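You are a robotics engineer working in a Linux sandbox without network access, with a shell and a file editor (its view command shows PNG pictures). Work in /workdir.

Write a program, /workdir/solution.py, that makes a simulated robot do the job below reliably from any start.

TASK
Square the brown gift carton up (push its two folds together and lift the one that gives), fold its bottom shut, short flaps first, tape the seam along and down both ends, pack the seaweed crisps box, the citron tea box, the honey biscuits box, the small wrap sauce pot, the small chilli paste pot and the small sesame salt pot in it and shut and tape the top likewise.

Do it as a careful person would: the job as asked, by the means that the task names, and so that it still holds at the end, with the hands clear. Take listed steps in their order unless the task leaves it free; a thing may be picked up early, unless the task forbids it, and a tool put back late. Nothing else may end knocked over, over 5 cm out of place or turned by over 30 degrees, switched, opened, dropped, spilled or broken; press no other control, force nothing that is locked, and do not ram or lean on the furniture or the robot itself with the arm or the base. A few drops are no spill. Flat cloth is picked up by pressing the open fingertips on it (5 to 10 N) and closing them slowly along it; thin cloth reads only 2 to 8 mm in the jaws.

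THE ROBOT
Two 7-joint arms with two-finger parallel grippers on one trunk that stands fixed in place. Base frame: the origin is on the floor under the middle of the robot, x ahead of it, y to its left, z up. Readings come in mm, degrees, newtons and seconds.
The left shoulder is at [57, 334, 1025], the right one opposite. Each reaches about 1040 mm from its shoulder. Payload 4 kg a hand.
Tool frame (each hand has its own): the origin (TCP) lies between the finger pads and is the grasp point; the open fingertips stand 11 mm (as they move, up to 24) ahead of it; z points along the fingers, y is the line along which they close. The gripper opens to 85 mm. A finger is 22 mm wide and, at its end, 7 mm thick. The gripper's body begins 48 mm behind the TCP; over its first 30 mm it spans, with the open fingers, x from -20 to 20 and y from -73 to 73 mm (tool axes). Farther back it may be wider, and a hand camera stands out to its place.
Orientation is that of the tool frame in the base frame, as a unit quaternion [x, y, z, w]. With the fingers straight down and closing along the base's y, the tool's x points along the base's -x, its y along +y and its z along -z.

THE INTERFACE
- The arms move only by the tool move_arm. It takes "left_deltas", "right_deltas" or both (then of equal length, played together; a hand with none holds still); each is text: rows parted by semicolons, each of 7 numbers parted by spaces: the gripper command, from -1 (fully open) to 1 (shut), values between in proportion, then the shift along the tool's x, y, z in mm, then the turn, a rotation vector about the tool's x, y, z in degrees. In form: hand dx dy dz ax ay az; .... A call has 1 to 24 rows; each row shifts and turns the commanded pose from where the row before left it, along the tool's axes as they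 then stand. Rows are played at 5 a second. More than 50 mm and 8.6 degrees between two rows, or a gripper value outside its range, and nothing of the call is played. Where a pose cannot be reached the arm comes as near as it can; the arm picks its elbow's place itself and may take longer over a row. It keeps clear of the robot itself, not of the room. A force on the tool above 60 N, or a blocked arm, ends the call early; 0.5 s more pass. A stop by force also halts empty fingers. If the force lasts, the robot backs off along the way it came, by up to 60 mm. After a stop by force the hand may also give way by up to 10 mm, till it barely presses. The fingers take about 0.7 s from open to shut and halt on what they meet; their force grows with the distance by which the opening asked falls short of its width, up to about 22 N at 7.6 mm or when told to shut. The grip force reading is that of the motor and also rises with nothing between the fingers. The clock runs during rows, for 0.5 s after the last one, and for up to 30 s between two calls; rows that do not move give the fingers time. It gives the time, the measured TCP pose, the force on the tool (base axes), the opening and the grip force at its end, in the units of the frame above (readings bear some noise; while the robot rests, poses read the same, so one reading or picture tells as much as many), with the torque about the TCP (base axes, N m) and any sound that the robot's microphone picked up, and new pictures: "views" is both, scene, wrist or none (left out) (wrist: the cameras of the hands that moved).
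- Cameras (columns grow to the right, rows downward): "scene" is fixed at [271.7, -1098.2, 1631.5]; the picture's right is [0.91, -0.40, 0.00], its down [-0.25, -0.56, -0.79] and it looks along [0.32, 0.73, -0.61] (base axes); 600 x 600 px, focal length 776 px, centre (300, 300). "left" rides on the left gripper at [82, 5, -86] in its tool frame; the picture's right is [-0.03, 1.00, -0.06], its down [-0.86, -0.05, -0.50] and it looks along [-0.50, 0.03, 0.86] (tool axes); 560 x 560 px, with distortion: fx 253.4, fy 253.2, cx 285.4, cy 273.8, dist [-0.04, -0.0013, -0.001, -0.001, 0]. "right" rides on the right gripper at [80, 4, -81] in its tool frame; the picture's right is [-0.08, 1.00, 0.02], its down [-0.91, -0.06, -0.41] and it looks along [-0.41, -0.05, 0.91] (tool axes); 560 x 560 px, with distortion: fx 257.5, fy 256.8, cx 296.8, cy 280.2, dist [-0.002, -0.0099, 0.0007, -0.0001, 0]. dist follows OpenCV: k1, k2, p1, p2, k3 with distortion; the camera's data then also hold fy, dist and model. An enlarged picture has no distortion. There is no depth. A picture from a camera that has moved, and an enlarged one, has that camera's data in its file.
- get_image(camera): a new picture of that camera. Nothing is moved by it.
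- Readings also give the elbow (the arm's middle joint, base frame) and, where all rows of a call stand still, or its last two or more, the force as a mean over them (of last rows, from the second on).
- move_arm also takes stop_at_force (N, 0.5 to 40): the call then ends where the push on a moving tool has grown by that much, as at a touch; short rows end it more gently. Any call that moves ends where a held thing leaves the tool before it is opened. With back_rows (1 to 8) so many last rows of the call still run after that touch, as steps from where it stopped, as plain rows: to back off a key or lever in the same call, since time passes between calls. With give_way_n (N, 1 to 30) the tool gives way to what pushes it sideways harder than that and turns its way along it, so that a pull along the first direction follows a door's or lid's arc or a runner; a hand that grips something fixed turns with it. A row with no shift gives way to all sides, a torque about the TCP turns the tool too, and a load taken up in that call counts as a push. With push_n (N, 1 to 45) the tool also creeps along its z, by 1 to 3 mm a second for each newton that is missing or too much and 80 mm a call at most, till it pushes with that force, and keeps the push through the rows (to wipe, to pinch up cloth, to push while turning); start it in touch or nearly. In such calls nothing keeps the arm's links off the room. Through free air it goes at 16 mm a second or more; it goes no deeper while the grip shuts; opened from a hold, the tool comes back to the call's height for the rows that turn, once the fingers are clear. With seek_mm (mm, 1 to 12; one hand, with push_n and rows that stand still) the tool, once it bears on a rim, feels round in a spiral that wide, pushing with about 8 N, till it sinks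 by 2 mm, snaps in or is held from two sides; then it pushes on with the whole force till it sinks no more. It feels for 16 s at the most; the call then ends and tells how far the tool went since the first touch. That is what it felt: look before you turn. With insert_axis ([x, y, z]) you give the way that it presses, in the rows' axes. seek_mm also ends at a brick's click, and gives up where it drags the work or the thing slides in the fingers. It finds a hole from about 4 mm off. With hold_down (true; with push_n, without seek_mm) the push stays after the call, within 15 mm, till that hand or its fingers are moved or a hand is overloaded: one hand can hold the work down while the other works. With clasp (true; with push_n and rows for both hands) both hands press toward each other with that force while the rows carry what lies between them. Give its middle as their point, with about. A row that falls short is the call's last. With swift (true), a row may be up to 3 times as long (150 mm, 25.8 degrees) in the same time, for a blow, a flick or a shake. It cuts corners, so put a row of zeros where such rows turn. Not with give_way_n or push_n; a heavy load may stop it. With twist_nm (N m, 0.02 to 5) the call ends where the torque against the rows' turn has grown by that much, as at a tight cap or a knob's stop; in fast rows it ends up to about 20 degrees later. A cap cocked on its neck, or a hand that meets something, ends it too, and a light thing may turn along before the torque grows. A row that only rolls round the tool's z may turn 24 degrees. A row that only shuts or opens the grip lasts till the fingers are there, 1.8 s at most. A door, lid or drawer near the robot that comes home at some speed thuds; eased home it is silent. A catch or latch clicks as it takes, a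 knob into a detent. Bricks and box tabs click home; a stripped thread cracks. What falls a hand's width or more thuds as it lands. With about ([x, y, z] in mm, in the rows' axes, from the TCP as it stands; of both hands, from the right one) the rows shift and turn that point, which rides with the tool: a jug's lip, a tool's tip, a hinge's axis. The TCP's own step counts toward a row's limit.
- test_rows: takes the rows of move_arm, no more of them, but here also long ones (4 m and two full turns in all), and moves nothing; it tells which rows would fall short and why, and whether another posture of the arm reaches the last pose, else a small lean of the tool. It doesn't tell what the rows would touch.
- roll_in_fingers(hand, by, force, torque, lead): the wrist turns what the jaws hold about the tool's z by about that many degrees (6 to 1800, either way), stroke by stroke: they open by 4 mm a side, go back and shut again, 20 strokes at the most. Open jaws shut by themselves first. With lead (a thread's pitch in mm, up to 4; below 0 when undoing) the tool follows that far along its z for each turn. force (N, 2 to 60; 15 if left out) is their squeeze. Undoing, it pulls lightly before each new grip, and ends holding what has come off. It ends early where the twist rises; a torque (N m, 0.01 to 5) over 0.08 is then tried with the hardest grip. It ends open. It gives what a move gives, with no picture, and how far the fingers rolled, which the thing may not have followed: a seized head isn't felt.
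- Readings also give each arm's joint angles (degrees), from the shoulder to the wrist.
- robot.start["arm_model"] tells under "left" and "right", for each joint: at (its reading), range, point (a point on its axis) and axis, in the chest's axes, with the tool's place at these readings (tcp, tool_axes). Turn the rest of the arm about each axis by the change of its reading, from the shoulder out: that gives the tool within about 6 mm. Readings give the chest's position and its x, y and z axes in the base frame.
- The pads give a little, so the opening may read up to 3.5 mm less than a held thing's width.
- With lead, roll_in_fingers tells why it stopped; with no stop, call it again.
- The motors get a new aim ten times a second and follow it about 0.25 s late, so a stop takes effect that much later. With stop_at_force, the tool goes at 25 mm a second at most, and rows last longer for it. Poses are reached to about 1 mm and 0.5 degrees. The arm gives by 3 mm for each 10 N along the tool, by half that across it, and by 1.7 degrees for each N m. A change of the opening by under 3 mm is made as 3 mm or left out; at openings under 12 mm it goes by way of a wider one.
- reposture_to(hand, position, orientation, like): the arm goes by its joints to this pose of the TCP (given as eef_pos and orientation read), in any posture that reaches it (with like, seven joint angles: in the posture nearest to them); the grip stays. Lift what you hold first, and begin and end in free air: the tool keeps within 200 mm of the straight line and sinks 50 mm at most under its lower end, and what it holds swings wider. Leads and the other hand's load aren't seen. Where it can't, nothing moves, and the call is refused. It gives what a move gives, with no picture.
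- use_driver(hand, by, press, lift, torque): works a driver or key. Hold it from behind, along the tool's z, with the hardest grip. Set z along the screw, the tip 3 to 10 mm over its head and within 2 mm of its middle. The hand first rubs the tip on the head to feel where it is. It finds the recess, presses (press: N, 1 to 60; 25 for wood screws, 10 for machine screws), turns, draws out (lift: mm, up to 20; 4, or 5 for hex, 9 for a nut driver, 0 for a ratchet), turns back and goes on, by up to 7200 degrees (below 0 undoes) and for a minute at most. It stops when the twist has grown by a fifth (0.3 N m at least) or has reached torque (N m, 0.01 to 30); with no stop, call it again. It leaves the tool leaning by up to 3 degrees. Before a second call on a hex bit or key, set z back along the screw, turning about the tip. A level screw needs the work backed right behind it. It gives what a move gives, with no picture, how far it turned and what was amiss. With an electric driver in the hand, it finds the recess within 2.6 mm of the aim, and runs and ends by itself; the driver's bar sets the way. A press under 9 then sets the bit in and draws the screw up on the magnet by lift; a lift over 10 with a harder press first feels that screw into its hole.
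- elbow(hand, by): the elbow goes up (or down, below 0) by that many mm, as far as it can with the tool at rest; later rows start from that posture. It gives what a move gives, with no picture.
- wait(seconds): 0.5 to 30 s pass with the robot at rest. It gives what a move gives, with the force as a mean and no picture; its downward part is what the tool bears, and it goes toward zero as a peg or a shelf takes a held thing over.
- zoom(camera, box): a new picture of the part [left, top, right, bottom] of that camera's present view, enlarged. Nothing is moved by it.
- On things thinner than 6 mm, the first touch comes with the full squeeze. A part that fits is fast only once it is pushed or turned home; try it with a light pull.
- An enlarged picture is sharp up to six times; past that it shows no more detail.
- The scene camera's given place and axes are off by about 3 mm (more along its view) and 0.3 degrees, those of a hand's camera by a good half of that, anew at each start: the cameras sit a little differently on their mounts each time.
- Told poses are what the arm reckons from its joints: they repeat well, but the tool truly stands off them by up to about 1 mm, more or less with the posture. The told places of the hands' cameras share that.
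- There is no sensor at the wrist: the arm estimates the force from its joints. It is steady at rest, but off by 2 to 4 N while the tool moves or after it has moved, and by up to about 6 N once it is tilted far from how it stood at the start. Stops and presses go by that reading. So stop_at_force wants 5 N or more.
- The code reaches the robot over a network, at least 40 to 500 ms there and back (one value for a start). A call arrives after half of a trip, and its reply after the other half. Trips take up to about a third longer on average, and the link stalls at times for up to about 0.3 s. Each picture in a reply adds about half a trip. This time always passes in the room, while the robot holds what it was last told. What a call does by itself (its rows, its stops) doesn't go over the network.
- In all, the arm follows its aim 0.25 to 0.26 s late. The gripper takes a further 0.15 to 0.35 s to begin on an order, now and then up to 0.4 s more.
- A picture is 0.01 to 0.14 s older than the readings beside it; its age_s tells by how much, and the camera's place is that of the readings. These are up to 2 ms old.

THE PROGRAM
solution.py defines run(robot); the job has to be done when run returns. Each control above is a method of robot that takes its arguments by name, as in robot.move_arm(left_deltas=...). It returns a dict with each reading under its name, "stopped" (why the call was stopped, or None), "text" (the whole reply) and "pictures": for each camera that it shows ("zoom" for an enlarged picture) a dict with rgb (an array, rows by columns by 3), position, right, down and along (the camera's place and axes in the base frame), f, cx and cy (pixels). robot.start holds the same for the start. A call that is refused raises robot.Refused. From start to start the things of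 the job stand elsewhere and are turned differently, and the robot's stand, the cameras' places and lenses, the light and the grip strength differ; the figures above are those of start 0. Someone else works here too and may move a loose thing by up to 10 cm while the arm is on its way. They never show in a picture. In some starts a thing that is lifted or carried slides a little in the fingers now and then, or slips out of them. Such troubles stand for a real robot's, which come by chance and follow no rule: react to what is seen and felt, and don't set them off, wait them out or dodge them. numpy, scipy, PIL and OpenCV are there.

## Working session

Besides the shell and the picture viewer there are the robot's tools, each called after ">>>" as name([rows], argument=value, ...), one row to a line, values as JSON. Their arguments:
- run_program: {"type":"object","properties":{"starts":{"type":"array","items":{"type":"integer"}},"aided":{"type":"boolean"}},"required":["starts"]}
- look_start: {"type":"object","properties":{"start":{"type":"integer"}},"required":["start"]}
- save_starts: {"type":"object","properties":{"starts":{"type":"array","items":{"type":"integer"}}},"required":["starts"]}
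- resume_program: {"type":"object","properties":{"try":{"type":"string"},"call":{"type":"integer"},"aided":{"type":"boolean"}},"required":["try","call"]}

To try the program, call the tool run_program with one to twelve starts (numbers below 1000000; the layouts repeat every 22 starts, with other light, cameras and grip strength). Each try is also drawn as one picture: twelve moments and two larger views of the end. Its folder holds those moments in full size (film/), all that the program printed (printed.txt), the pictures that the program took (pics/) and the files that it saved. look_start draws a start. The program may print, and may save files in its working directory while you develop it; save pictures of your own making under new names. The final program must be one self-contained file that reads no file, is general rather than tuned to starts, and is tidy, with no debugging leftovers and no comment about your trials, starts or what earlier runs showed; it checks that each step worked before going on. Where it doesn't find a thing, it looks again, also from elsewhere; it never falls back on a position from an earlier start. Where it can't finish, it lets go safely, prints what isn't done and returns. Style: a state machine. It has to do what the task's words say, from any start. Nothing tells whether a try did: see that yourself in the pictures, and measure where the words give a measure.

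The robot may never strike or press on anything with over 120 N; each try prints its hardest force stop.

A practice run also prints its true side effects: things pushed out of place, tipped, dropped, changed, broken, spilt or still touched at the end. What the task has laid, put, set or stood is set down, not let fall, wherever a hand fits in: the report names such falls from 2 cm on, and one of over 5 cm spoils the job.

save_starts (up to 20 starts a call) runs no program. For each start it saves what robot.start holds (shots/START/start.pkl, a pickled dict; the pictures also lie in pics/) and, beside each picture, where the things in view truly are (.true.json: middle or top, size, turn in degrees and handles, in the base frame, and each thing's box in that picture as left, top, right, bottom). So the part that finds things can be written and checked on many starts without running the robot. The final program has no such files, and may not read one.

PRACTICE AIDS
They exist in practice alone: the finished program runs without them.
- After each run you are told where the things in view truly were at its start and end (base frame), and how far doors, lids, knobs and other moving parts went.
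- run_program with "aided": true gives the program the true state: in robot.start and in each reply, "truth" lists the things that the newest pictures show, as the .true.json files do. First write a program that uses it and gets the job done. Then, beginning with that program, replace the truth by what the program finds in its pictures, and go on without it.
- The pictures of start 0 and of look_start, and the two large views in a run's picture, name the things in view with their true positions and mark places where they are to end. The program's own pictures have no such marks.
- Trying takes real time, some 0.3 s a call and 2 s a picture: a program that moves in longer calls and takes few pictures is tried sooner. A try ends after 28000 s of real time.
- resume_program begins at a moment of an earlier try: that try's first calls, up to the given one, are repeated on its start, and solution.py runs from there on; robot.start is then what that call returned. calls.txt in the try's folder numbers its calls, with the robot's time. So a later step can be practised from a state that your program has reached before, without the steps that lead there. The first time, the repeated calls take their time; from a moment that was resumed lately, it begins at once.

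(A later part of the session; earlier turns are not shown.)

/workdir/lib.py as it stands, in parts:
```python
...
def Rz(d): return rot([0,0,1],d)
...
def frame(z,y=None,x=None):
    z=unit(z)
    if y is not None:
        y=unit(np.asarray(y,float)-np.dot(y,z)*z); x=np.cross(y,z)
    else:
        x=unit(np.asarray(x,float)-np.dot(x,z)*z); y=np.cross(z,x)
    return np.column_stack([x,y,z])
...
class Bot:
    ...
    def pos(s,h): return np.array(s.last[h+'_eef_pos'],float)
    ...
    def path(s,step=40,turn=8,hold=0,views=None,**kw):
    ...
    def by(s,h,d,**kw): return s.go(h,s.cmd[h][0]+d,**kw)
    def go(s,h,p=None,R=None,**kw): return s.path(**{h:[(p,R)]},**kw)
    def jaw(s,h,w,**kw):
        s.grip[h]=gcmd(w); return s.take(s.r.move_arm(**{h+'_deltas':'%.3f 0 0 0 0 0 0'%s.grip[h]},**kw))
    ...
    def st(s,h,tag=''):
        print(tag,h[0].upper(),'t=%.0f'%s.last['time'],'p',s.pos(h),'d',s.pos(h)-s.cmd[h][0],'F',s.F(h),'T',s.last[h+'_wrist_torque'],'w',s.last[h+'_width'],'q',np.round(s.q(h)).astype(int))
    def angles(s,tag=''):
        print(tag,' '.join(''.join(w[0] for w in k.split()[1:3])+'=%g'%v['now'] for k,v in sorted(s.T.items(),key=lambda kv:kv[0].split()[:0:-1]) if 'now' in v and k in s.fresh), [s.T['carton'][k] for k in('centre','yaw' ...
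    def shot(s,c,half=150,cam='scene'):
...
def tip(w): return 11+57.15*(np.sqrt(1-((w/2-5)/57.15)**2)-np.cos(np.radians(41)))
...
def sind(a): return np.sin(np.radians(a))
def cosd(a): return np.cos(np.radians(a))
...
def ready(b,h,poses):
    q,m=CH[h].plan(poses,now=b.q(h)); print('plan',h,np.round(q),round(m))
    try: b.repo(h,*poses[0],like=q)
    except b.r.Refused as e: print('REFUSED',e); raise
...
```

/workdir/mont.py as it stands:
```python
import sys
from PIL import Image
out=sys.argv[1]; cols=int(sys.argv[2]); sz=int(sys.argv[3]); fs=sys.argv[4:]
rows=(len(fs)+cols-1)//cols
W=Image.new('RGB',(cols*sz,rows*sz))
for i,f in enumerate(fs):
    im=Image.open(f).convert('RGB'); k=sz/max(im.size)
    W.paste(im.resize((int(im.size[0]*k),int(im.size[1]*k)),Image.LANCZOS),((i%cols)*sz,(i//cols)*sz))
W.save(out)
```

>>> resume_program(try="014_start5", call=75, aided=true)

```text
start 5: the program ran to its end; ended at 305 s after 21 calls; force stops 0; side effects: none; picture: runs/015_start5/film.png
truly, at the start (base frame, mm): brown gift carton middle [667.0, -29.0, 733.0], turned -75.0 degrees; seaweed crisps box middle [733.0, 252.0, 753.0], turned -114.0 degrees; brown gift carton inside top [629.0, -39.0, 814.0], turned -75.0 degrees; citron tea box middle [689.0, 304.0, 753.0], turned -125.0 degrees; honey biscuits box middle [629.0, 355.0, 753.0], turned -125.0 degrees; small wrap sauce pot middle [563.0, 309.0, 753.0], turned 130.0 degrees; small chilli paste pot middle [667.0, 198.0, 753.0], turned 165.0 degrees; small sesame salt pot middle [613.0, 255.0, 753.0], turned 48.0 degrees; brown gift carton left bottom flap middle [581.0, -26.0, 739.0], turned to 0.0 degrees (shut 90.0, open 0.0); brown gift carton front bottom flap middle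 [584.0, -51.0, 733.0], turned to 0.0 degrees (shut 90.0, open 0.0); brown gift carton left wall middle [661.0, -5.0, 739.0], turned to 2.0 degrees (shut 90.0, open 0.0); brown gift carton back bottom flap middle [625.0, -206.0, 742.0], turned to 0.0 degrees (shut 90.0, open 0.0); goods tray middle [657.0, 274.0, 737.0], turned -137.0 degrees; brown gift carton right bottom flap middle [635.0, -229.0, 736.0], turned to -0.0 degrees (shut 90.0, open 0.0); brown gift carton back wall middle [708.0, -184.0, 742.0], turned to 178.0 degrees (shut 90.0, open 0.0); brown gift carton left top flap middle [741.0, 16.0, 739.0], turned to 0.0 degrees (shut 90.0, open 0.0)
truly, at the end (base frame, mm): brown gift carton middle [584.0, -47.0, 857.0], turned -75.0 degrees; brown gift carton inside top [663.0, -26.0, 897.0], turned -75.0 degrees; small wrap sauce pot middle [563.0, 309.0, 753.0], turned 130.0 degrees; brown gift carton right bottom flap middle [682.0, -93.0, 907.0], turned to 79.0 degrees (shut 90.0, open 0.0); brown gift carton left bottom flap middle [645.0, 35.0, 906.0], turned to 80.2 degrees (shut 90.0, open 0.0); brown gift carton left wall middle [636.0, 74.0, 857.0], turned to 87.6 degrees (shut 90.0, open 0.0); brown gift carton right wall middle [691.0, -132.0, 857.0], turned to 87.6 degrees (shut 90.0, open 0.0); brown gift carton back bottom flap middle [744.0, -11.0, 944.0], turned to -1.3 degrees (shut 90.0, open 0.0); brown gift carton front bottom flap middle [583.0, -47.0, 944.0], turned to -1.1 degrees (shut 90.0, open 0.0); brown gift carton back wall middle [743.0, -11.0, 857.0], turned to 92.4 degrees (shut 90.0, open 0.0); brown gift carton left top flap middle [636.0, 74.0, 775.0], turned to 0.0 degrees (shut 90.0, open 0.0); brown gift carton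 right top flap middle [691.0, -132.0, 775.0], turned to -0.0 degrees (shut 90.0, open 0.0); brown gift carton back top flap middle [743.0, -11.0, 771.0], turned to 0.2 degrees (shut 90.0, open 0.0); brown gift carton front top flap middle [584.0, -47.0, 771.0], turned to 1.0 degrees (shut 90.0, open 0.0); goods tray middle [657.0, 274.0, 737.0], turned -137.0 degrees; red tape gun middle [778.0, -404.0, 760.0], turned 7.0 degrees
truly, parts that move: brown gift carton left bottom flap turns from 90 (shut) to 0 (open) degrees: 0 at the start, 0 to 132.5 on the way, 80.2 at the end; brown gift carton front bottom flap turns from 90 (shut) to 0 (open) degrees: 0 at the start, -1.1 to 0 on the way, -1.1 at the end; brown gift carton left wall turns from 90 (shut) to 0 (open) degrees: 2 at the start, 2 to 91.6 on the way, 87.6 at the end; brown gift carton back bottom flap turns from 90 (shut) to 0 (open) degrees: 0 at the start, -1.3 to 0 on the way, -1.3 at the end; brown gift carton right bottom flap turns from 90 (shut) to 0 (open) degrees: -0 at the start, -0 to 131.2 on the way, 79 at the end; brown gift carton back wall turns from 90 (shut) to 0 (open) degrees: 178 at the start, 45 to 178 on the way, 92.4 at the end; brown gift carton left top flap turns from 90 (shut) to 0 (open) degrees: 0 at the start, 0 to 0 on the way, 0 at the end; brown gift carton right wall turns from 90 (shut) to 0 (open) degrees: 70.9 at the start, 70.9 to 135 on the way, 87.6 at the end
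plan left [-29.  37. -33. 103. -68.  38. -35.] 28
plan right [ -11.   66.    2.   32.  120. -100.  128.] 12
45 bb=0 fb=0 lb=41.3 rb=43.1 bt=0.4 ft=0.5 lt=0 rt=-0 bw=92.7 lw=87.3 rw=87.3 [[586.0, -46.0, 857.0], -75.0, 90]
0 bb=0 fb=0 lb=18.3 rb=19.1 bt=0.4 ft=0.5 lt=0 rt=-0 bw=93.8 lw=86.2 rw=86.2 [[585.0, -46.0, 857.0], -74.0, 90]
90 bb=-1.3 fb=-0.9 lb=84.7 rb=86.1 bt=0.5 ft=0.5 lt=0 rt=-0 bw=92.4 lw=87.6 rw=87.6 [[585.0, -46.0, 857.0], -75.0, 90]
10 bb=-1.3 fb=-0.9 lb=42.5 rb=43.6 bt=0.3 ft=0.7 lt=0 rt=-0 bw=92.9 lw=87.1 rw=87.1 [[585.0, -46.0, 857.0], -75.0, 90]
90 bb=-1.3 fb=-1 lb=86.9 rb=88.7 bt=0.4 ft=0.7 lt=0 rt=-0 bw=92.4 lw=87.6 rw=87.6 [[584.0, -46.0, 857.0], -75.0, 90]
10 bb=-1.3 fb=-1 lb=45.3 rb=46.4 bt=0.2 ft=0.9 lt=0 rt=-0 bw=92.5 lw=87.5 rw=87.5 [[584.0, -46.0, 857.0], -75.0, 90]
90 bb=-1.3 fb=-1.1 lb=86.8 rb=88.4 bt=0.3 lt=0 rt=-0 bw=92.4 lw=87.6 rw=87.6 [[584.0, -46.0, 857.0], -75.0, 90]
10 bb=-1.3 fb=-1.1 lb=51.4 rb=52 bt=0.2 ft=1 lt=0 rt=-0 bw=92.5 lw=87.5 rw=87.5 [[584.0, -46.0, 857.0], -75.0, 90]
133 bb=-1.3 fb=-1.1 lb=130.7 rb=131.2 bt=-0.2 lt=0 rt=-0 bw=92.4 lw=87.6 rw=87.6 [[583.0, -46.0, 857.0], -75.0, 90]
 L t=264 p [657.6  34.6 888.9] d [ 0.6 -0.7  1.8] F [-1.4 -0.7  5.6] T [0.09, -0.13, 0.06] w 0.0 q [  24   42    7   82  -32   36 -100]
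 R t=264 p [690.7 -84.4 888.4] d [-0.9  1.   1.3] F [0.  0.2 3.7] T [0.28, -0.18, 0.12] w 0.0 q [ 18  53  19  61 135 -68 119]
40 bb=-1.3 fb=-1.1 lb=68.6 rb=69 bt=0.2 ft=1.2 lt=0 rt=-0 bw=92.4 lw=87.6 rw=87.6 [[584.0, -47.0, 857.0], -75.0, 90]
133 bb=-1.3 fb=-1.1 lb=132.1 rb=131 bt=0.2 lt=0 rt=-0 bw=92.5 lw=87.5 rw=87.5 [[584.0, -47.0, 857.0], -75.0, 90]
40 bb=-1.3 fb=-1.1 lb=80.2 rb=79 bt=0.2 lt=0 rt=-0 bw=92.4 lw=87.6 rw=87.6 [[584.0, -47.0, 857.0], -75.0, 90]
```

```bash
cd /workdir
tail -1 runs/015_start5/calls.txt; cat > solution.py <<'E'
import sys; sys.path.insert(0,'/workdir')
from lib import *
def run(robot):
    b=Bot(robot)
    m=np.array([663.5,-29,857.]); u=Rz(-75)@[1,0,0]; w=np.cross(Z,u)
    b.grip={'left':1.,'right':1.}
    def pose(h,a,r=66,off=0):
        s=1 if h=='right' else -1
        R=frame(-s*u*sind(35)-Z*cosd(35)+.25*w,x=s*u)
        o=-s*w
        e=Z*cosd(a)-o*sind(a); n=o*cosd(a)+Z*sind(a)
        P=m+o*81.75+45.3*Z+r*e+(1.75+off)*n+s*55*u
        k=11*abs(R[:,0]@n)+7*abs(R[:,1]@n)
        return P+k*n-R@[0,0,24],R
    b.path(left=[(b.pos('left')+60*Z,None),pose('left',0,110,20),pose('left',0,66,15)],right=[(b.pos('right')+60*Z-20*w,None),pose('right',0,110,20),pose('right',0,66,15)])
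    def to(a0,a1):
        A=np.linspace(a0,a1,2+abs(a1-a0)//5)
        b.path(left=[pose('left',a) for a in A],right=[pose('right',a) for a in A],views='scene'); b.angles(a1); b.st('left'); b.st('right')
    to(0,15); to(15,30);  b.shot(m+50*Z,180); to(30,60); to(60,90); b.shot(m+50*Z,180)
E
```

```text
96 304.5 s zoom
```

>>> resume_program(try="015_start5", call=96, aided=true)

```text
start 5: the program ran to its end; ended at 316 s after 8 calls; force stops 0; side effects: gift carton front bottom is still touched; gift carton back bottom is still touched; picture: runs/016_start5/film.png
truly, at the start (base frame, mm): brown gift carton middle [667.0, -29.0, 733.0], turned -75.0 degrees; seaweed crisps box middle [733.0, 252.0, 753.0], turned -114.0 degrees; brown gift carton inside top [629.0, -39.0, 814.0], turned -75.0 degrees; citron tea box middle [689.0, 304.0, 753.0], turned -125.0 degrees; honey biscuits box middle [629.0, 355.0, 753.0], turned -125.0 degrees; small wrap sauce pot middle [563.0, 309.0, 753.0], turned 130.0 degrees; small chilli paste pot middle [667.0, 198.0, 753.0], turned 165.0 degrees; small sesame salt pot middle [613.0, 255.0, 753.0], turned 48.0 degrees; brown gift carton left bottom flap middle [581.0, -26.0, 739.0], turned to 0.0 degrees (shut 90.0, open 0.0); brown gift carton front bottom flap middle [584.0, -51.0, 733.0], turned to 0.0 degrees (shut 90.0, open 0.0); brown gift carton left wall middle [661.0, -5.0, 739.0], turned to 2.0 degrees (shut 90.0, open 0.0); brown gift carton back bottom flap middle [625.0, -206.0, 742.0], turned to 0.0 degrees (shut 90.0, open 0.0); goods tray middle [657.0, 274.0, 737.0], turned -137.0 degrees; brown gift carton right bottom flap middle [635.0, -229.0, 736.0], turned to -0.0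 degrees (shut 90.0, open 0.0); brown gift carton back wall middle [708.0, -184.0, 742.0], turned to 178.0 degrees (shut 90.0, open 0.0); brown gift carton left top flap middle [741.0, 16.0, 739.0], turned to 0.0 degrees (shut 90.0, open 0.0)
truly, at the end (base frame, mm): brown gift carton middle [631.0, -73.0, 857.0], turned -41.0 degrees; seaweed crisps box middle [733.0, 252.0, 753.0], turned -114.0 degrees; small wrap sauce pot middle [563.0, 309.0, 753.0], turned 130.0 degrees; small chilli paste pot middle [667.0, 198.0, 753.0], turned 165.0 degrees; brown gift carton front bottom flap middle [639.0, -64.0, 942.0], turned to 16.3 degrees (shut 90.0, open 0.0); brown gift carton back bottom flap middle [730.0, 39.0, 939.0], turned to 20.8 degrees (shut 90.0, open 0.0); brown gift carton right bottom flap middle [736.0, -55.0, 903.0], turned to 83.0 degrees (shut 90.0, open 0.0); brown gift carton left bottom flap middle [635.0, 32.0, 903.0], turned to 82.2 degrees (shut 90.0, open 0.0); brown gift carton back wall middle [739.0, 49.0, 855.0], turned to 90.2 degrees (shut 90.0, open 0.0); brown gift carton right wall middle [766.0, -82.0, 856.0], turned to 89.8 degrees (shut 90.0, open 0.0); brown gift carton left wall middle [605.0, 58.0, 856.0], turned to 89.8 degrees (shut 90.0, open 0.0); brown gift carton front top flap middle [628.0, -77.0, 771.0], turned to -5.4 degrees (shut 90.0, open 0.0); brown gift carton right top flap middle [764.0, -83.0, 774.0], turned to 0.7 degrees (shut 90.0, open 0.0); brown gift carton back top flap middle [731.0, 41.0, 770.0], turned to 15.1 degrees (shut 90.0, open 0.0); brown gift carton left top flap middle [604.0, 58.0, 774.0], turned to -0.5 degrees (shut 90.0, open 0.0); goods tray middle [657.0, 274.0, 737.0], turned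 -137.0 degrees
truly, parts that move: brown gift carton left bottom flap turns from 90 (shut) to 0 (open) degrees: 0 at the start, 0 to 131.3 on the way, 82.2 at the end; brown gift carton front bottom flap turns from 90 (shut) to 0 (open) degrees: 0 at the start, -0.7 to 18.7 on the way, 16.3 at the end; brown gift carton left wall turns from 90 (shut) to 0 (open) degrees: 2 at the start, 2 to 89.9 on the way, 89.8 at the end; brown gift carton back bottom flap turns from 90 (shut) to 0 (open) degrees: 0 at the start, -1 to 20.8 on the way, 20.8 at the end; brown gift carton right bottom flap turns from 90 (shut) to 0 (open) degrees: -0 at the start, -0 to 132.5 on the way, 83 at the end; brown gift carton back wall turns from 90 (shut) to 0 (open) degrees: 178 at the start, 90.1 to 178 on the way, 90.2 at the end; brown gift carton left top flap turns from 90 (shut) to 0 (open) degrees: 0 at the start, -0.5 to 0 on the way, -0.5 at the end; brown gift carton right wall turns from 90 (shut) to 0 (open) degrees: 87.6 at the start, 86.4 to 89.9 on the way, 89.8 at the end
15 bb=9.5 fb=8.7 lb=79.7 rb=80.5 bt=0.2 ft=1 lt=0 rt=-0 bw=91.1 lw=88.9 rw=88.9 [[585.0, -61.0, 857.0], -66.0, 90]
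 L t=309 p [712.6  57.2 988.3] d [1.6 2.7 0.9] F [1.  1.9 1.4] T [0.28, -0.11, 0.08] w 0.0 q [ 12  38  -2  75 -33  41 -93]
 R t=309 p [ 602.9 -116.8  988.5] d [-0.  -0.8  0.5] F [-2.1 -3.6  0.4] T [0.2, -0.16, -0.03] w 0.0 q [ 10  34  11  83 132 -66 131]
30 bb=16.1 fb=15.1 lb=80.1 rb=80.9 bt=0.4 ft=0.4 lt=0 rt=-0 bw=90.2 lw=89.8 rw=89.8 [[590.0, -68.0, 857.0], -60.0, 90]
 L t=310 p [699.4  57.1 987. ] d [3.8 6.7 3.5] F [5.3 6.1 3.8] T [0.15, 0.07, -0.13] w 0.0 q [ 12  36  -3  78 -33  39 -93]
 R t=310 p [ 618.9 -115.3  987. ] d [-0.4 -3.7  3. ] F [-4.2 -6.4  2.8] T [0.18, -0.13, 0.08] w 0.0 q [ 10  36  11  79 132 -67 130]
60 bb=18.6 fb=18.7 lb=81.1 rb=81.4 bt=4.3 ft=-3.4 lt=0 rt=-0 bw=90.1 lw=89.9 rw=89.9 [[607.0, -78.0, 857.0], -48.0, 90]
 L t=313 p [688.5  64.3 985.4] d [19.2 21.  21.5] F [18.4 14.3 19.2] T [0.21, -0.3, 0.57] w 0.0 q [ 12  34  -4  84 -35  33 -91]
 R t=313 p [ 644.5 -112.6  984. ] d [-2.8 -8.5 21.6] F [-19.  -18.9  28.3] T [0.64, -0.24, 0.38] w 0.0 q [  9  39  11  74 131 -68 130]
STOPPED stopped in row 8 (left hand): the arm was blocked (hand on something outside); the commanded pose is now the m
90 bb=20.8 fb=16.5 lb=82.2 rb=83 bt=15.1 ft=-5.4 lt=-0.5 rt=0.7 bw=90.2 lw=89.8 rw=89.8 [[631.0, -73.0, 857.0], -41.0, 91]
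 L t=316 p [699.4  74.3 978.3] d [0. 0. 0.] F [-1.7  2.8  4.9] T [0.2, 0.14, 0.02] w 0.0 q [ 10  34  -6  89 -38  23 -87]
 R t=316 p [ 661.  -111.5  951.8] d [0. 0. 0.] F [ 1.3 -4.1  1.4] T [0.32, 0.13, 0.22] w 0.0 q [  8  43  10  73 130 -66 132]
```

```bash
cd /workdir && cat > solution.py <<'E'
import sys; sys.path.insert(0,'/workdir')
from lib import *
def run(robot):
    b=Bot(robot)
    m=np.array([663.5,-29,857.]); u=Rz(-75)@[1,0,0]; w=np.cross(Z,u)
    b.grip={'left':1.,'right':1.}
    RL=frame(u*sind(40)-Z*cosd(40),x=-u); RR=frame(-Z*cosd(15)+w*sind(15),x=-w)
    def pose(h,a,r=66,off=0):
        s=1 if h=='right' else -1
        R=RL if s<0 else RR
        o=-s*w
        e=Z*cosd(a)-o*sind(a); n=o*cosd(a)+Z*sind(a)
        P=m+o*81.75+45.3*Z+r*e+(1.75+off)*n+(0 if s>0 else -60)*u
        k=11*abs(R[:,0]@n)+7*abs(R[:,1]@n)
        return P+k*n-R@[0,0,24],R
    b.path(left=[(b.pos('left')+60*Z,None),(pose('left',0,110,20)[0]-80*u,RL)],right=[(b.pos('right')+80*Z-40*w,None)])
    hold=m-30*w+(41.6+1.75-3)*Z-RR@[11,0,11]
    b.jaw('right',85); ready(b,'right',[(hold+130*Z,RR),(hold,RR)]); b.go('right',hold,RR,step=15,views='scene'); b.angles('hold')
    b.path(left=[pose('left',0,110,20),pose('left',0,66,15)])
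    def to(h,a0,a1):
        A=np.linspace(a0,a1,2+abs(a1-a0)//5)
        b.path(**{h:[pose(h,a) for a in A]},views='scene'); b.angles(a1)
    to('left',0,30);  b.shot(m+50*Z,180); to('left',30,60); to('left',60,90); b.shot(m+50*Z,180)
    b.by('right',130*Z); b.grip['right']=1.;b.path(right=[pose('right',0,110,20),pose('right',0,66,15)]); to('right',0,45); to('right',45,90); b.shot(m+50*Z,180)
    P=m+(45.3+1.75-4)*Z-80*u
    b.go('left',P+3*Z-RL@[11,0,24],RL,step=5); b.jaw('left',30); b.go('left',P-RL@[11,0,tip(30)],RL,step=5)
    b.by('right',100*Z-50*w,views='scene'); b.angles('held'); b.st('left'); b.shot(m+50*Z,180)
E
```

```text
(no output)
```

>>> resume_program(try="015_start5", call=96, aided=true)

```text
start 5: the program ran to its end; ended at 340 s after 21 calls; force stops 0; side effects: none; picture: runs/017_start5/film.png
truly, at the start (base frame, mm): brown gift carton middle [667.0, -29.0, 733.0], turned -75.0 degrees; seaweed crisps box middle [733.0, 252.0, 753.0], turned -114.0 degrees; brown gift carton inside top [629.0, -39.0, 814.0], turned -75.0 degrees; citron tea box middle [689.0, 304.0, 753.0], turned -125.0 degrees; honey biscuits box middle [629.0, 355.0, 753.0], turned -125.0 degrees; small wrap sauce pot middle [563.0, 309.0, 753.0], turned 130.0 degrees; small chilli paste pot middle [667.0, 198.0, 753.0], turned 165.0 degrees; small sesame salt pot middle [613.0, 255.0, 753.0], turned 48.0 degrees; brown gift carton left bottom flap middle [581.0, -26.0, 739.0], turned to 0.0 degrees (shut 90.0, open 0.0); brown gift carton front bottom flap middle [584.0, -51.0, 733.0], turned to 0.0 degrees (shut 90.0, open 0.0); brown gift carton left wall middle [661.0, -5.0, 739.0], turned to 2.0 degrees (shut 90.0, open 0.0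); brown gift carton back bottom flap middle [625.0, -206.0, 742.0], turned to 0.0 degrees (shut 90.0, open 0.0); goods tray middle [657.0, 274.0, 737.0], turned -137.0 degrees; brown gift carton right bottom flap middle [635.0, -229.0, 736.0], turned to -0.0 degrees (shut 90.0, open 0.0); brown gift carton back wall middle [708.0, -184.0, 742.0], turned to 178.0 degrees (shut 90.0, open 0.0); brown gift carton left top flap middle [741.0, 16.0, 739.0], turned to 0.0 degrees (shut 90.0, open 0.0)
truly, at the end (base frame, mm): brown gift carton middle [580.0, -140.0, 857.0], turned -35.0 degrees; seaweed crisps box middle [733.0, 252.0, 753.0], turned -114.0 degrees; brown gift carton inside top [626.0, -72.0, 897.0], turned -35.0 degrees; citron tea box middle [689.0, 304.0, 753.0], turned -125.0 degrees; honey biscuits box middle [629.0, 355.0, 753.0], turned -125.0 degrees; small wrap sauce pot middle [563.0, 309.0, 753.0], turned 130.0 degrees; small chilli paste pot middle [667.0, 198.0, 753.0], turned 165.0 degrees; small sesame salt pot middle [613.0, 255.0, 753.0], turned 48.0 degrees; brown gift carton back bottom flap middle [672.0, -16.0, 943.0], turned to 14.4 degrees (shut 90.0, open 0.0); brown gift carton back wall middle [677.0, -8.0, 857.0], turned to 92.0 degrees (shut 90.0, open 0.0); brown gift carton left bottom flap middle [573.0, -37.0, 907.0], turned to 79.4 degrees (shut 90.0, open 0.0); brown gift carton front bottom flap middle [580.0, -139.0, 944.0], turned to 0.8 degrees (shut 90.0, open 0.0); brown gift carton left wall middle [541.0, -13.0, 857.0], turned to 88.0 degrees (shut 90.0, open 0.0); brown gift carton right bottom flap middle [684.0, -111.0, 901.0], turned to 87.0 degrees (shut 90.0, open 0.0); brown gift carton back top flap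 middle [678.0, -8.0, 771.0], turned to -0.5 degrees (shut 90.0, open 0.0); brown gift carton left top flap middle [541.0, -13.0, 775.0], turned to 0.0 degrees (shut 90.0, open 0.0)
truly, parts that move: brown gift carton left bottom flap turns from 90 (shut) to 0 (open) degrees: 0 at the start, 0 to 94 on the way, 79.4 at the end; brown gift carton front bottom flap turns from 90 (shut) to 0 (open) degrees: 0 at the start, -0.7 to 6.7 on the way, 0.8 at the end; brown gift carton left wall turns from 90 (shut) to 0 (open) degrees: 2 at the start, 2 to 88 on the way, 88 at the end; brown gift carton back bottom flap turns from 90 (shut) to 0 (open) degrees: 0 at the start, -0.9 to 44.8 on the way, 14.4 at the end; brown gift carton right bottom flap turns from 90 (shut) to 0 (open) degrees: -0 at the start, -0 to 94.6 on the way, 87 at the end; brown gift carton back wall turns from 90 (shut) to 0 (open) degrees: 178 at the start, 92 to 178 on the way, 92 at the end; brown gift carton left top flap turns from 90 (shut) to 0 (open) degrees: 0 at the start, 0 to 0 on the way, 0 at the end; brown gift carton right wall turns from 90 (shut) to 0 (open) degrees: 87.6 at the start, 87.6 to 88 on the way, 88 at the end
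plan right [ 50.  44.  54.  56. 144. -79.   7.] 27
hold bb=-0.9 fb=-0.7 lb=94 rb=94.6 bt=0.4 ft=0.9 rt=-0 bw=92.4 lw=87.6 rw=87.6 [[584.0, -45.0, 857.0], -75.0, 90]
30 bb=5.4 fb=-0.7 lb=93.6 rb=93.7 bt=0.3 ft=1.5 rt=-0 bw=92.4 lw=87.6 rw=87.6 [[566.0, -64.0, 857.0], -66.0, 90]
60 bb=15.4 fb=6.7 lb=93.3 rb=93.6 bt=-2.1 ft=4.9 rt=-0 bw=92.4 lw=87.6 rw=87.6 [[556.0, -70.0, 857.0], -64.0, 90]
90 bb=44.8 fb=6.5 lb=93.2 rb=93.4 bt=-2.4 ft=5.2 bw=92.4 lw=87.6 rw=87.6 [[555.0, -70.0, 857.0], -64.0, 90]
45 bb=15 fb=0.8 lb=79.5 rb=87.6 bt=-1 lt=0 bw=92.2 lw=87.8 rw=87.8 [[577.0, -121.0, 857.0], -44.0, 90]
90 bb=15 fb=0.8 lb=83.7 rb=87.6 bt=-0.9 lt=0 bw=92.2 lw=87.8 rw=87.8 [[577.0, -121.0, 857.0], -44.0, 90]
held bb=14.4 fb=0.8 lb=79.4 rb=87 bt=-0.5 lt=0 rt=-0 bw=92 lw=88 rw=88 [[580.0, -140.0, 857.0], -35.0, 90]
 L t=340 p [641.7  55.4 925.5] d [ 0.7  0.3 -0.1] F [-2.  -1.6  0.3] T [0.17, -0.2, 0.13] w 30.0 q [  2  42 -11  83 -42  46 -86]
```

```bash
cd /workdir && cat > last.sh <<'E'
#!/bin/bash
d=$(ls -d /workdir/runs/* | tail -1); python3 /workdir/mont.py /workdir/v/a.png ${1:-4} ${2:-450} $d/pics/*zoom*.png; echo $d; tail -1 $d/calls.txt
E
chmod +x last.sh; ./last.sh
```

```text
/workdir/runs/017_start5
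117 340.0 s zoom
```

View /workdir/v/a.png

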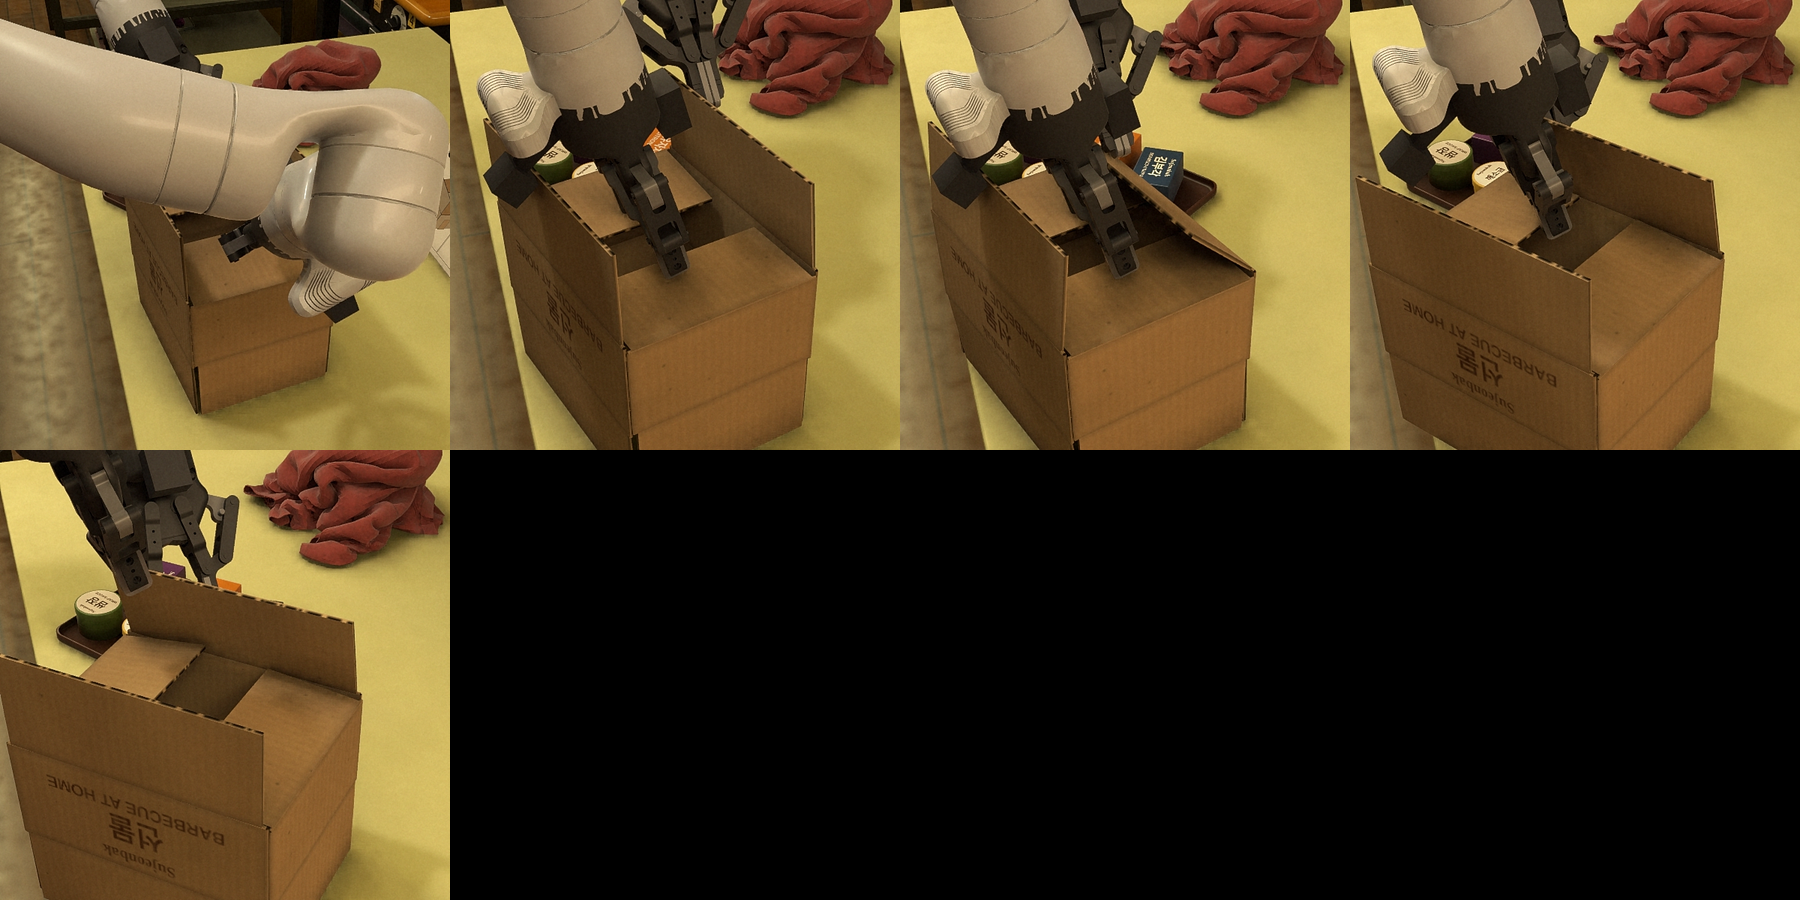

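```bash
cd /workdir
cat > solution.py <<'E'
import sys; sys.path.insert(0,'/workdir')
from lib import *
def run(robot):
    b=Bot(robot)
    m=np.array([663.5,-29,857.]); u=Rz(-75)@[1,0,0]; w=np.cross(Z,u)
    b.grip={'left':1.,'right':1.}
    RL=frame(u*sind(40)-Z*cosd(40),x=-u); RR=frame(-Z*cosd(15)+w*sind(15),x=-w)
    def pose(h,a,r=66,off=0):
        s=1 if h=='right' else -1
        R=RL if s<0 else RR
        o=-s*w
        e=Z*cosd(a)-o*sind(a); n=o*cosd(a)+Z*sind(a)
        P=m+o*81.75+45.3*Z+r*e+(1.75+off)*n+(15 if s>0 else -50)*u
        k=11*abs(R[:,0]@n)+7*abs(R[:,1]@n)
        return P+k*n-R@[0,0,24],R
    def pinch(a,back=0):
        e=Z*cosd(a)-w*sind(a); R=frame(u*cosd(30)-e*sind(30),x=e)
        return m+w*81.75+45.3*Z+58*e-80*u-R@[0,0,24+back],R
    b.path(left=[(b.pos('left')+60*Z,None),(b.pos('left')+100*Z-120*u,None)],right=[(b.pos('right')+80*Z-40*w,None)])
    hold=m-30*w+(41.6+1.75-3)*Z-RR@[11,0,11]
    b.jaw('right',85); ready(b,'right',[(hold+130*Z,RR),(hold,RR)]); b.go('right',hold,RR,step=15,views='scene'); b.angles('hold')
    b.jaw('left',40); ready(b,'left',[pinch(0,70),pinch(0),pinch(35),pinch(70),pinch(70,50),pose('left',30),pose('left',90)])
    b.path(left=[pinch(0)],step=15); b.jaw('left',0)
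    b.path(left=[pinch(a) for a in range(5,71,5)],views='scene'); b.angles('pinch'); b.shot(m+50*Z,180)
    b.jaw('left',15); b.path(left=[pinch(70,50)],views='scene'); b.angles('free'); b.by('right',130*Z-60*w,views='scene'); b.angles('free')
    b.grip={'left':1.,'right':1.}
    b.path(left=[(pinch(70,50)[0]+60*Z,None),pose('left',30,90,25),pose('left',30,66,15)])
    def to(h,a0,a1,off=0):
        A=np.linspace(a0,a1,2+abs(a1-a0)//5)
        b.path(**{h:[pose(h,a) for a in A]+[pose(h,a1,66,off)]},views='scene'); b.angles(a1)
    to('left',30,90,-12); b.st('left'); b.shot(m+50*Z,180)
    b.path(right=[pose('right',0,110,20),pose('right',0,66,15)]); to('right',0,45); to('right',45,90,-5); b.shot(m+50*Z,180)
    P=m+(45.3+1.75-6)*Z-80*u
    b.path(left=[pose('left',90,66,2),(P+8*Z-RL@[11,0,24],RL)],step=5); b.jaw('left',30); b.go('left',P-RL@[11,0,tip(30)],RL,step=5)
    b.by('right',100*Z-50*w,views='scene'); b.angles('held'); b.st('left'); b.shot(m+50*Z,180)
E
```

```text
(no output)
```

>>> resume_program(try="015_start5", call=95, aided=true)

```text
start 5: the program ran to its end; ended at 362 s after 25 calls; force stops 0; side effects: none; picture: runs/018_start5/film.png
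truly, at the start (base frame, mm): brown gift carton middle [667.0, -29.0, 733.0], turned -75.0 degrees; seaweed crisps box middle [733.0, 252.0, 753.0], turned -114.0 degrees; brown gift carton inside top [629.0, -39.0, 814.0], turned -75.0 degrees; citron tea box middle [689.0, 304.0, 753.0], turned -125.0 degrees; honey biscuits box middle [629.0, 355.0, 753.0], turned -125.0 degrees; small wrap sauce pot middle [563.0, 309.0, 753.0], turned 130.0 degrees; small chilli paste pot middle [667.0, 198.0, 753.0], turned 165.0 degrees; small sesame salt pot middle [613.0, 255.0, 753.0], turned 48.0 degrees; brown gift carton left bottom flap middle [581.0, -26.0, 739.0], turned to 0.0 degrees (shut 90.0, open 0.0); brown gift carton front bottom flap middle [584.0, -51.0, 733.0], turned to 0.0 degrees (shut 90.0, open 0.0); brown gift carton left wall middle [661.0, -5.0, 739.0], turned to 2.0 degrees (shut 90.0, open 0.0); brown gift carton back bottom flap middle [625.0, -206.0, 742.0], turned to 0.0 degrees (shut 90.0, open 0.0); goods tray middle [657.0, 274.0, 737.0], turned -137.0 degrees; brown gift carton right bottom flap middle [635.0, -229.0, 736.0], turned to -0.0 degrees (shut 90.0, open 0.0); brown gift carton back wall middle [708.0, -184.0, 742.0], turned to 178.0 degrees (shut 90.0, open 0.0); brown gift carton left top flap middle [741.0, 16.0, 739.0], turned to 0.0 degrees (shut 90.0, open 0.0)
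truly, at the end (base frame, mm): brown gift carton middle [831.0, 35.0, 839.0], turned -138.0 degrees; seaweed crisps box middle [734.0, 252.0, 753.0], turned -114.0 degrees; citron tea box middle [689.0, 304.0, 753.0], turned -125.0 degrees; honey biscuits box middle [629.0, 355.0, 753.0], turned -125.0 degrees; small wrap sauce pot middle [563.0, 309.0, 753.0], turned 130.0 degrees; small chilli paste pot middle [667.0, 198.0, 753.0], turned 165.0 degrees; small sesame salt pot middle [613.0, 255.0, 753.0], turned 48.0 degrees; brown gift carton back bottom flap middle [667.0, -2.0, 839.0], turned to 25.0 degrees (shut 90.0, open 0.0); brown gift carton left bottom flap middle [741.0, 19.0, 906.0], turned to 79.3 degrees (shut 90.0, open 0.0); brown gift carton left wall middle [774.0, -18.0, 946.0], turned to 87.8 degrees (shut 90.0, open 0.0); brown gift carton front bottom flap middle [773.0, 98.0, 839.0], turned to 0.9 degrees (shut 90.0, open 0.0); brown gift carton back wall middle [710.0, -75.0, 840.0], turned to 92.2 degrees (shut 90.0, open 0.0); brown gift carton right bottom flap middle [739.0, 9.0, 773.0], turned to 88.1 degrees (shut 90.0, open 0.0); brown gift carton left top flap middle [829.0, -79.0, 946.0], turned to 0.0 degrees (shut 90.0, open 0.0); brown gift carton right wall middle [768.0, -23.0, 733.0], turned to 87.8 degrees (shut 90.0, open 0.0); brown gift carton back top flap middle [769.0, -139.0, 840.0], turned to 1.3 degrees (shut 90.0, open 0.0)
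truly, parts that move: brown gift carton left bottom flap turns from 90 (shut) to 0 (open) degrees: 0 at the start, 0 to 131.3 on the way, 79.3 at the end; brown gift carton front bottom flap turns from 90 (shut) to 0 (open) degrees: 0 at the start, -0.7 to 3.3 on the way, 0.9 at the end; brown gift carton left wall turns from 90 (shut) to 0 (open) degrees: 2 at the start, 2 to 92.3 on the way, 87.8 at the end; brown gift carton back bottom flap turns from 90 (shut) to 0 (open) degrees: 0 at the start, -1 to 69.6 on the way, 25 at the end; brown gift carton right bottom flap turns from 90 (shut) to 0 (open) degrees: -0 at the start, -0 to 132.5 on the way, 88.1 at the end; brown gift carton back wall turns from 90 (shut) to 0 (open) degrees: 178 at the start, 87.7 to 178 on the way, 92.2 at the end; brown gift carton left top flap turns from 90 (shut) to 0 (open) degrees: 0 at the start, 0 to 0 on the way, 0 at the end; brown gift carton right wall turns from 90 (shut) to 0 (open) degrees: 87.6 at the start, 86.4 to 92.3 on the way, 87.8 at the end
plan right [ 50.  44.  54.  56. 144. -79.   7.] 27
hold bb=-0.9 fb=-0.7 lb=93.8 rb=94 bt=0.3 ft=1.2 rt=-0 bw=92.4 lw=87.6 rw=87.6 [[583.0, -45.0, 857.0], -75.0, 90]
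plan left [ -7.  46.   1.  73. 113. -70. -67.] 17
pinch bb=69.6 fb=-0.7 lb=93.7 rb=94.1 bt=0.6 ft=0.5 lt=0 rt=-0 bw=91.9 lw=88.1 rw=88.1 [[581.0, -46.0, 857.0], -75.0, 90]
free bb=54.8 fb=-0.7 lb=92.5 rb=95 ft=0.6 lt=0 rt=-0 bw=87.7 lw=92.3 rw=92.3 [[571.0, -48.0, 857.0], -64.0, 90]
free bb=54.7 fb=-0.7 lb=88.9 rb=85.9 bt=0.4 lt=0 bw=87.7 lw=92.3 rw=92.3 [[571.0, -48.0, 857.0], -64.0, 90]
90 bb=27.7 fb=3.3 lb=80.8 rb=87.9 bt=1.3 lt=0 bw=92 lw=88 rw=88 [[845.0, 38.0, 866.0], -50.0, 89]
 L t=347 p [662.5  37.6 939.6] d [ 0.7 -0.7 22.1] F [-7.2  2.1 27.9] T [0.45, -0.49, 0.29] w 4.8 q [ 21  43  18  79 118 -58 102]
45 bb=27.8 fb=3.2 lb=80.8 rb=88.1 bt=1.3 lt=0 bw=92.1 lw=87.9 rw=87.9 [[845.0, 38.0, 866.0], -50.0, 89]
90 bb=27.8 fb=3.1 lb=80.8 rb=88.1 bt=1.3 lt=0 bw=92.1 lw=87.9 rw=87.9 [[845.0, 38.0, 866.0], -50.0, 89]
held bb=25 fb=0.9 lb=79.3 rb=88.1 bt=1.3 lt=0 bw=92.2 lw=87.8 rw=87.8 [[831.0, 35.0, 839.0], -138.0, 88]
 L t=362 p [640.6  55.2 923.6] d [-0.4  0.1 -0. ] F [-1.9 -0.4  1.3] T [0.15, -0.19, 0.11] w 30.0 q [ 19  42  18  84 117 -57 105]
```

```bash
cd /workdir && ./last.sh
```

```text
/workdir/runs/018_start5
120 362.0 s zoom
```

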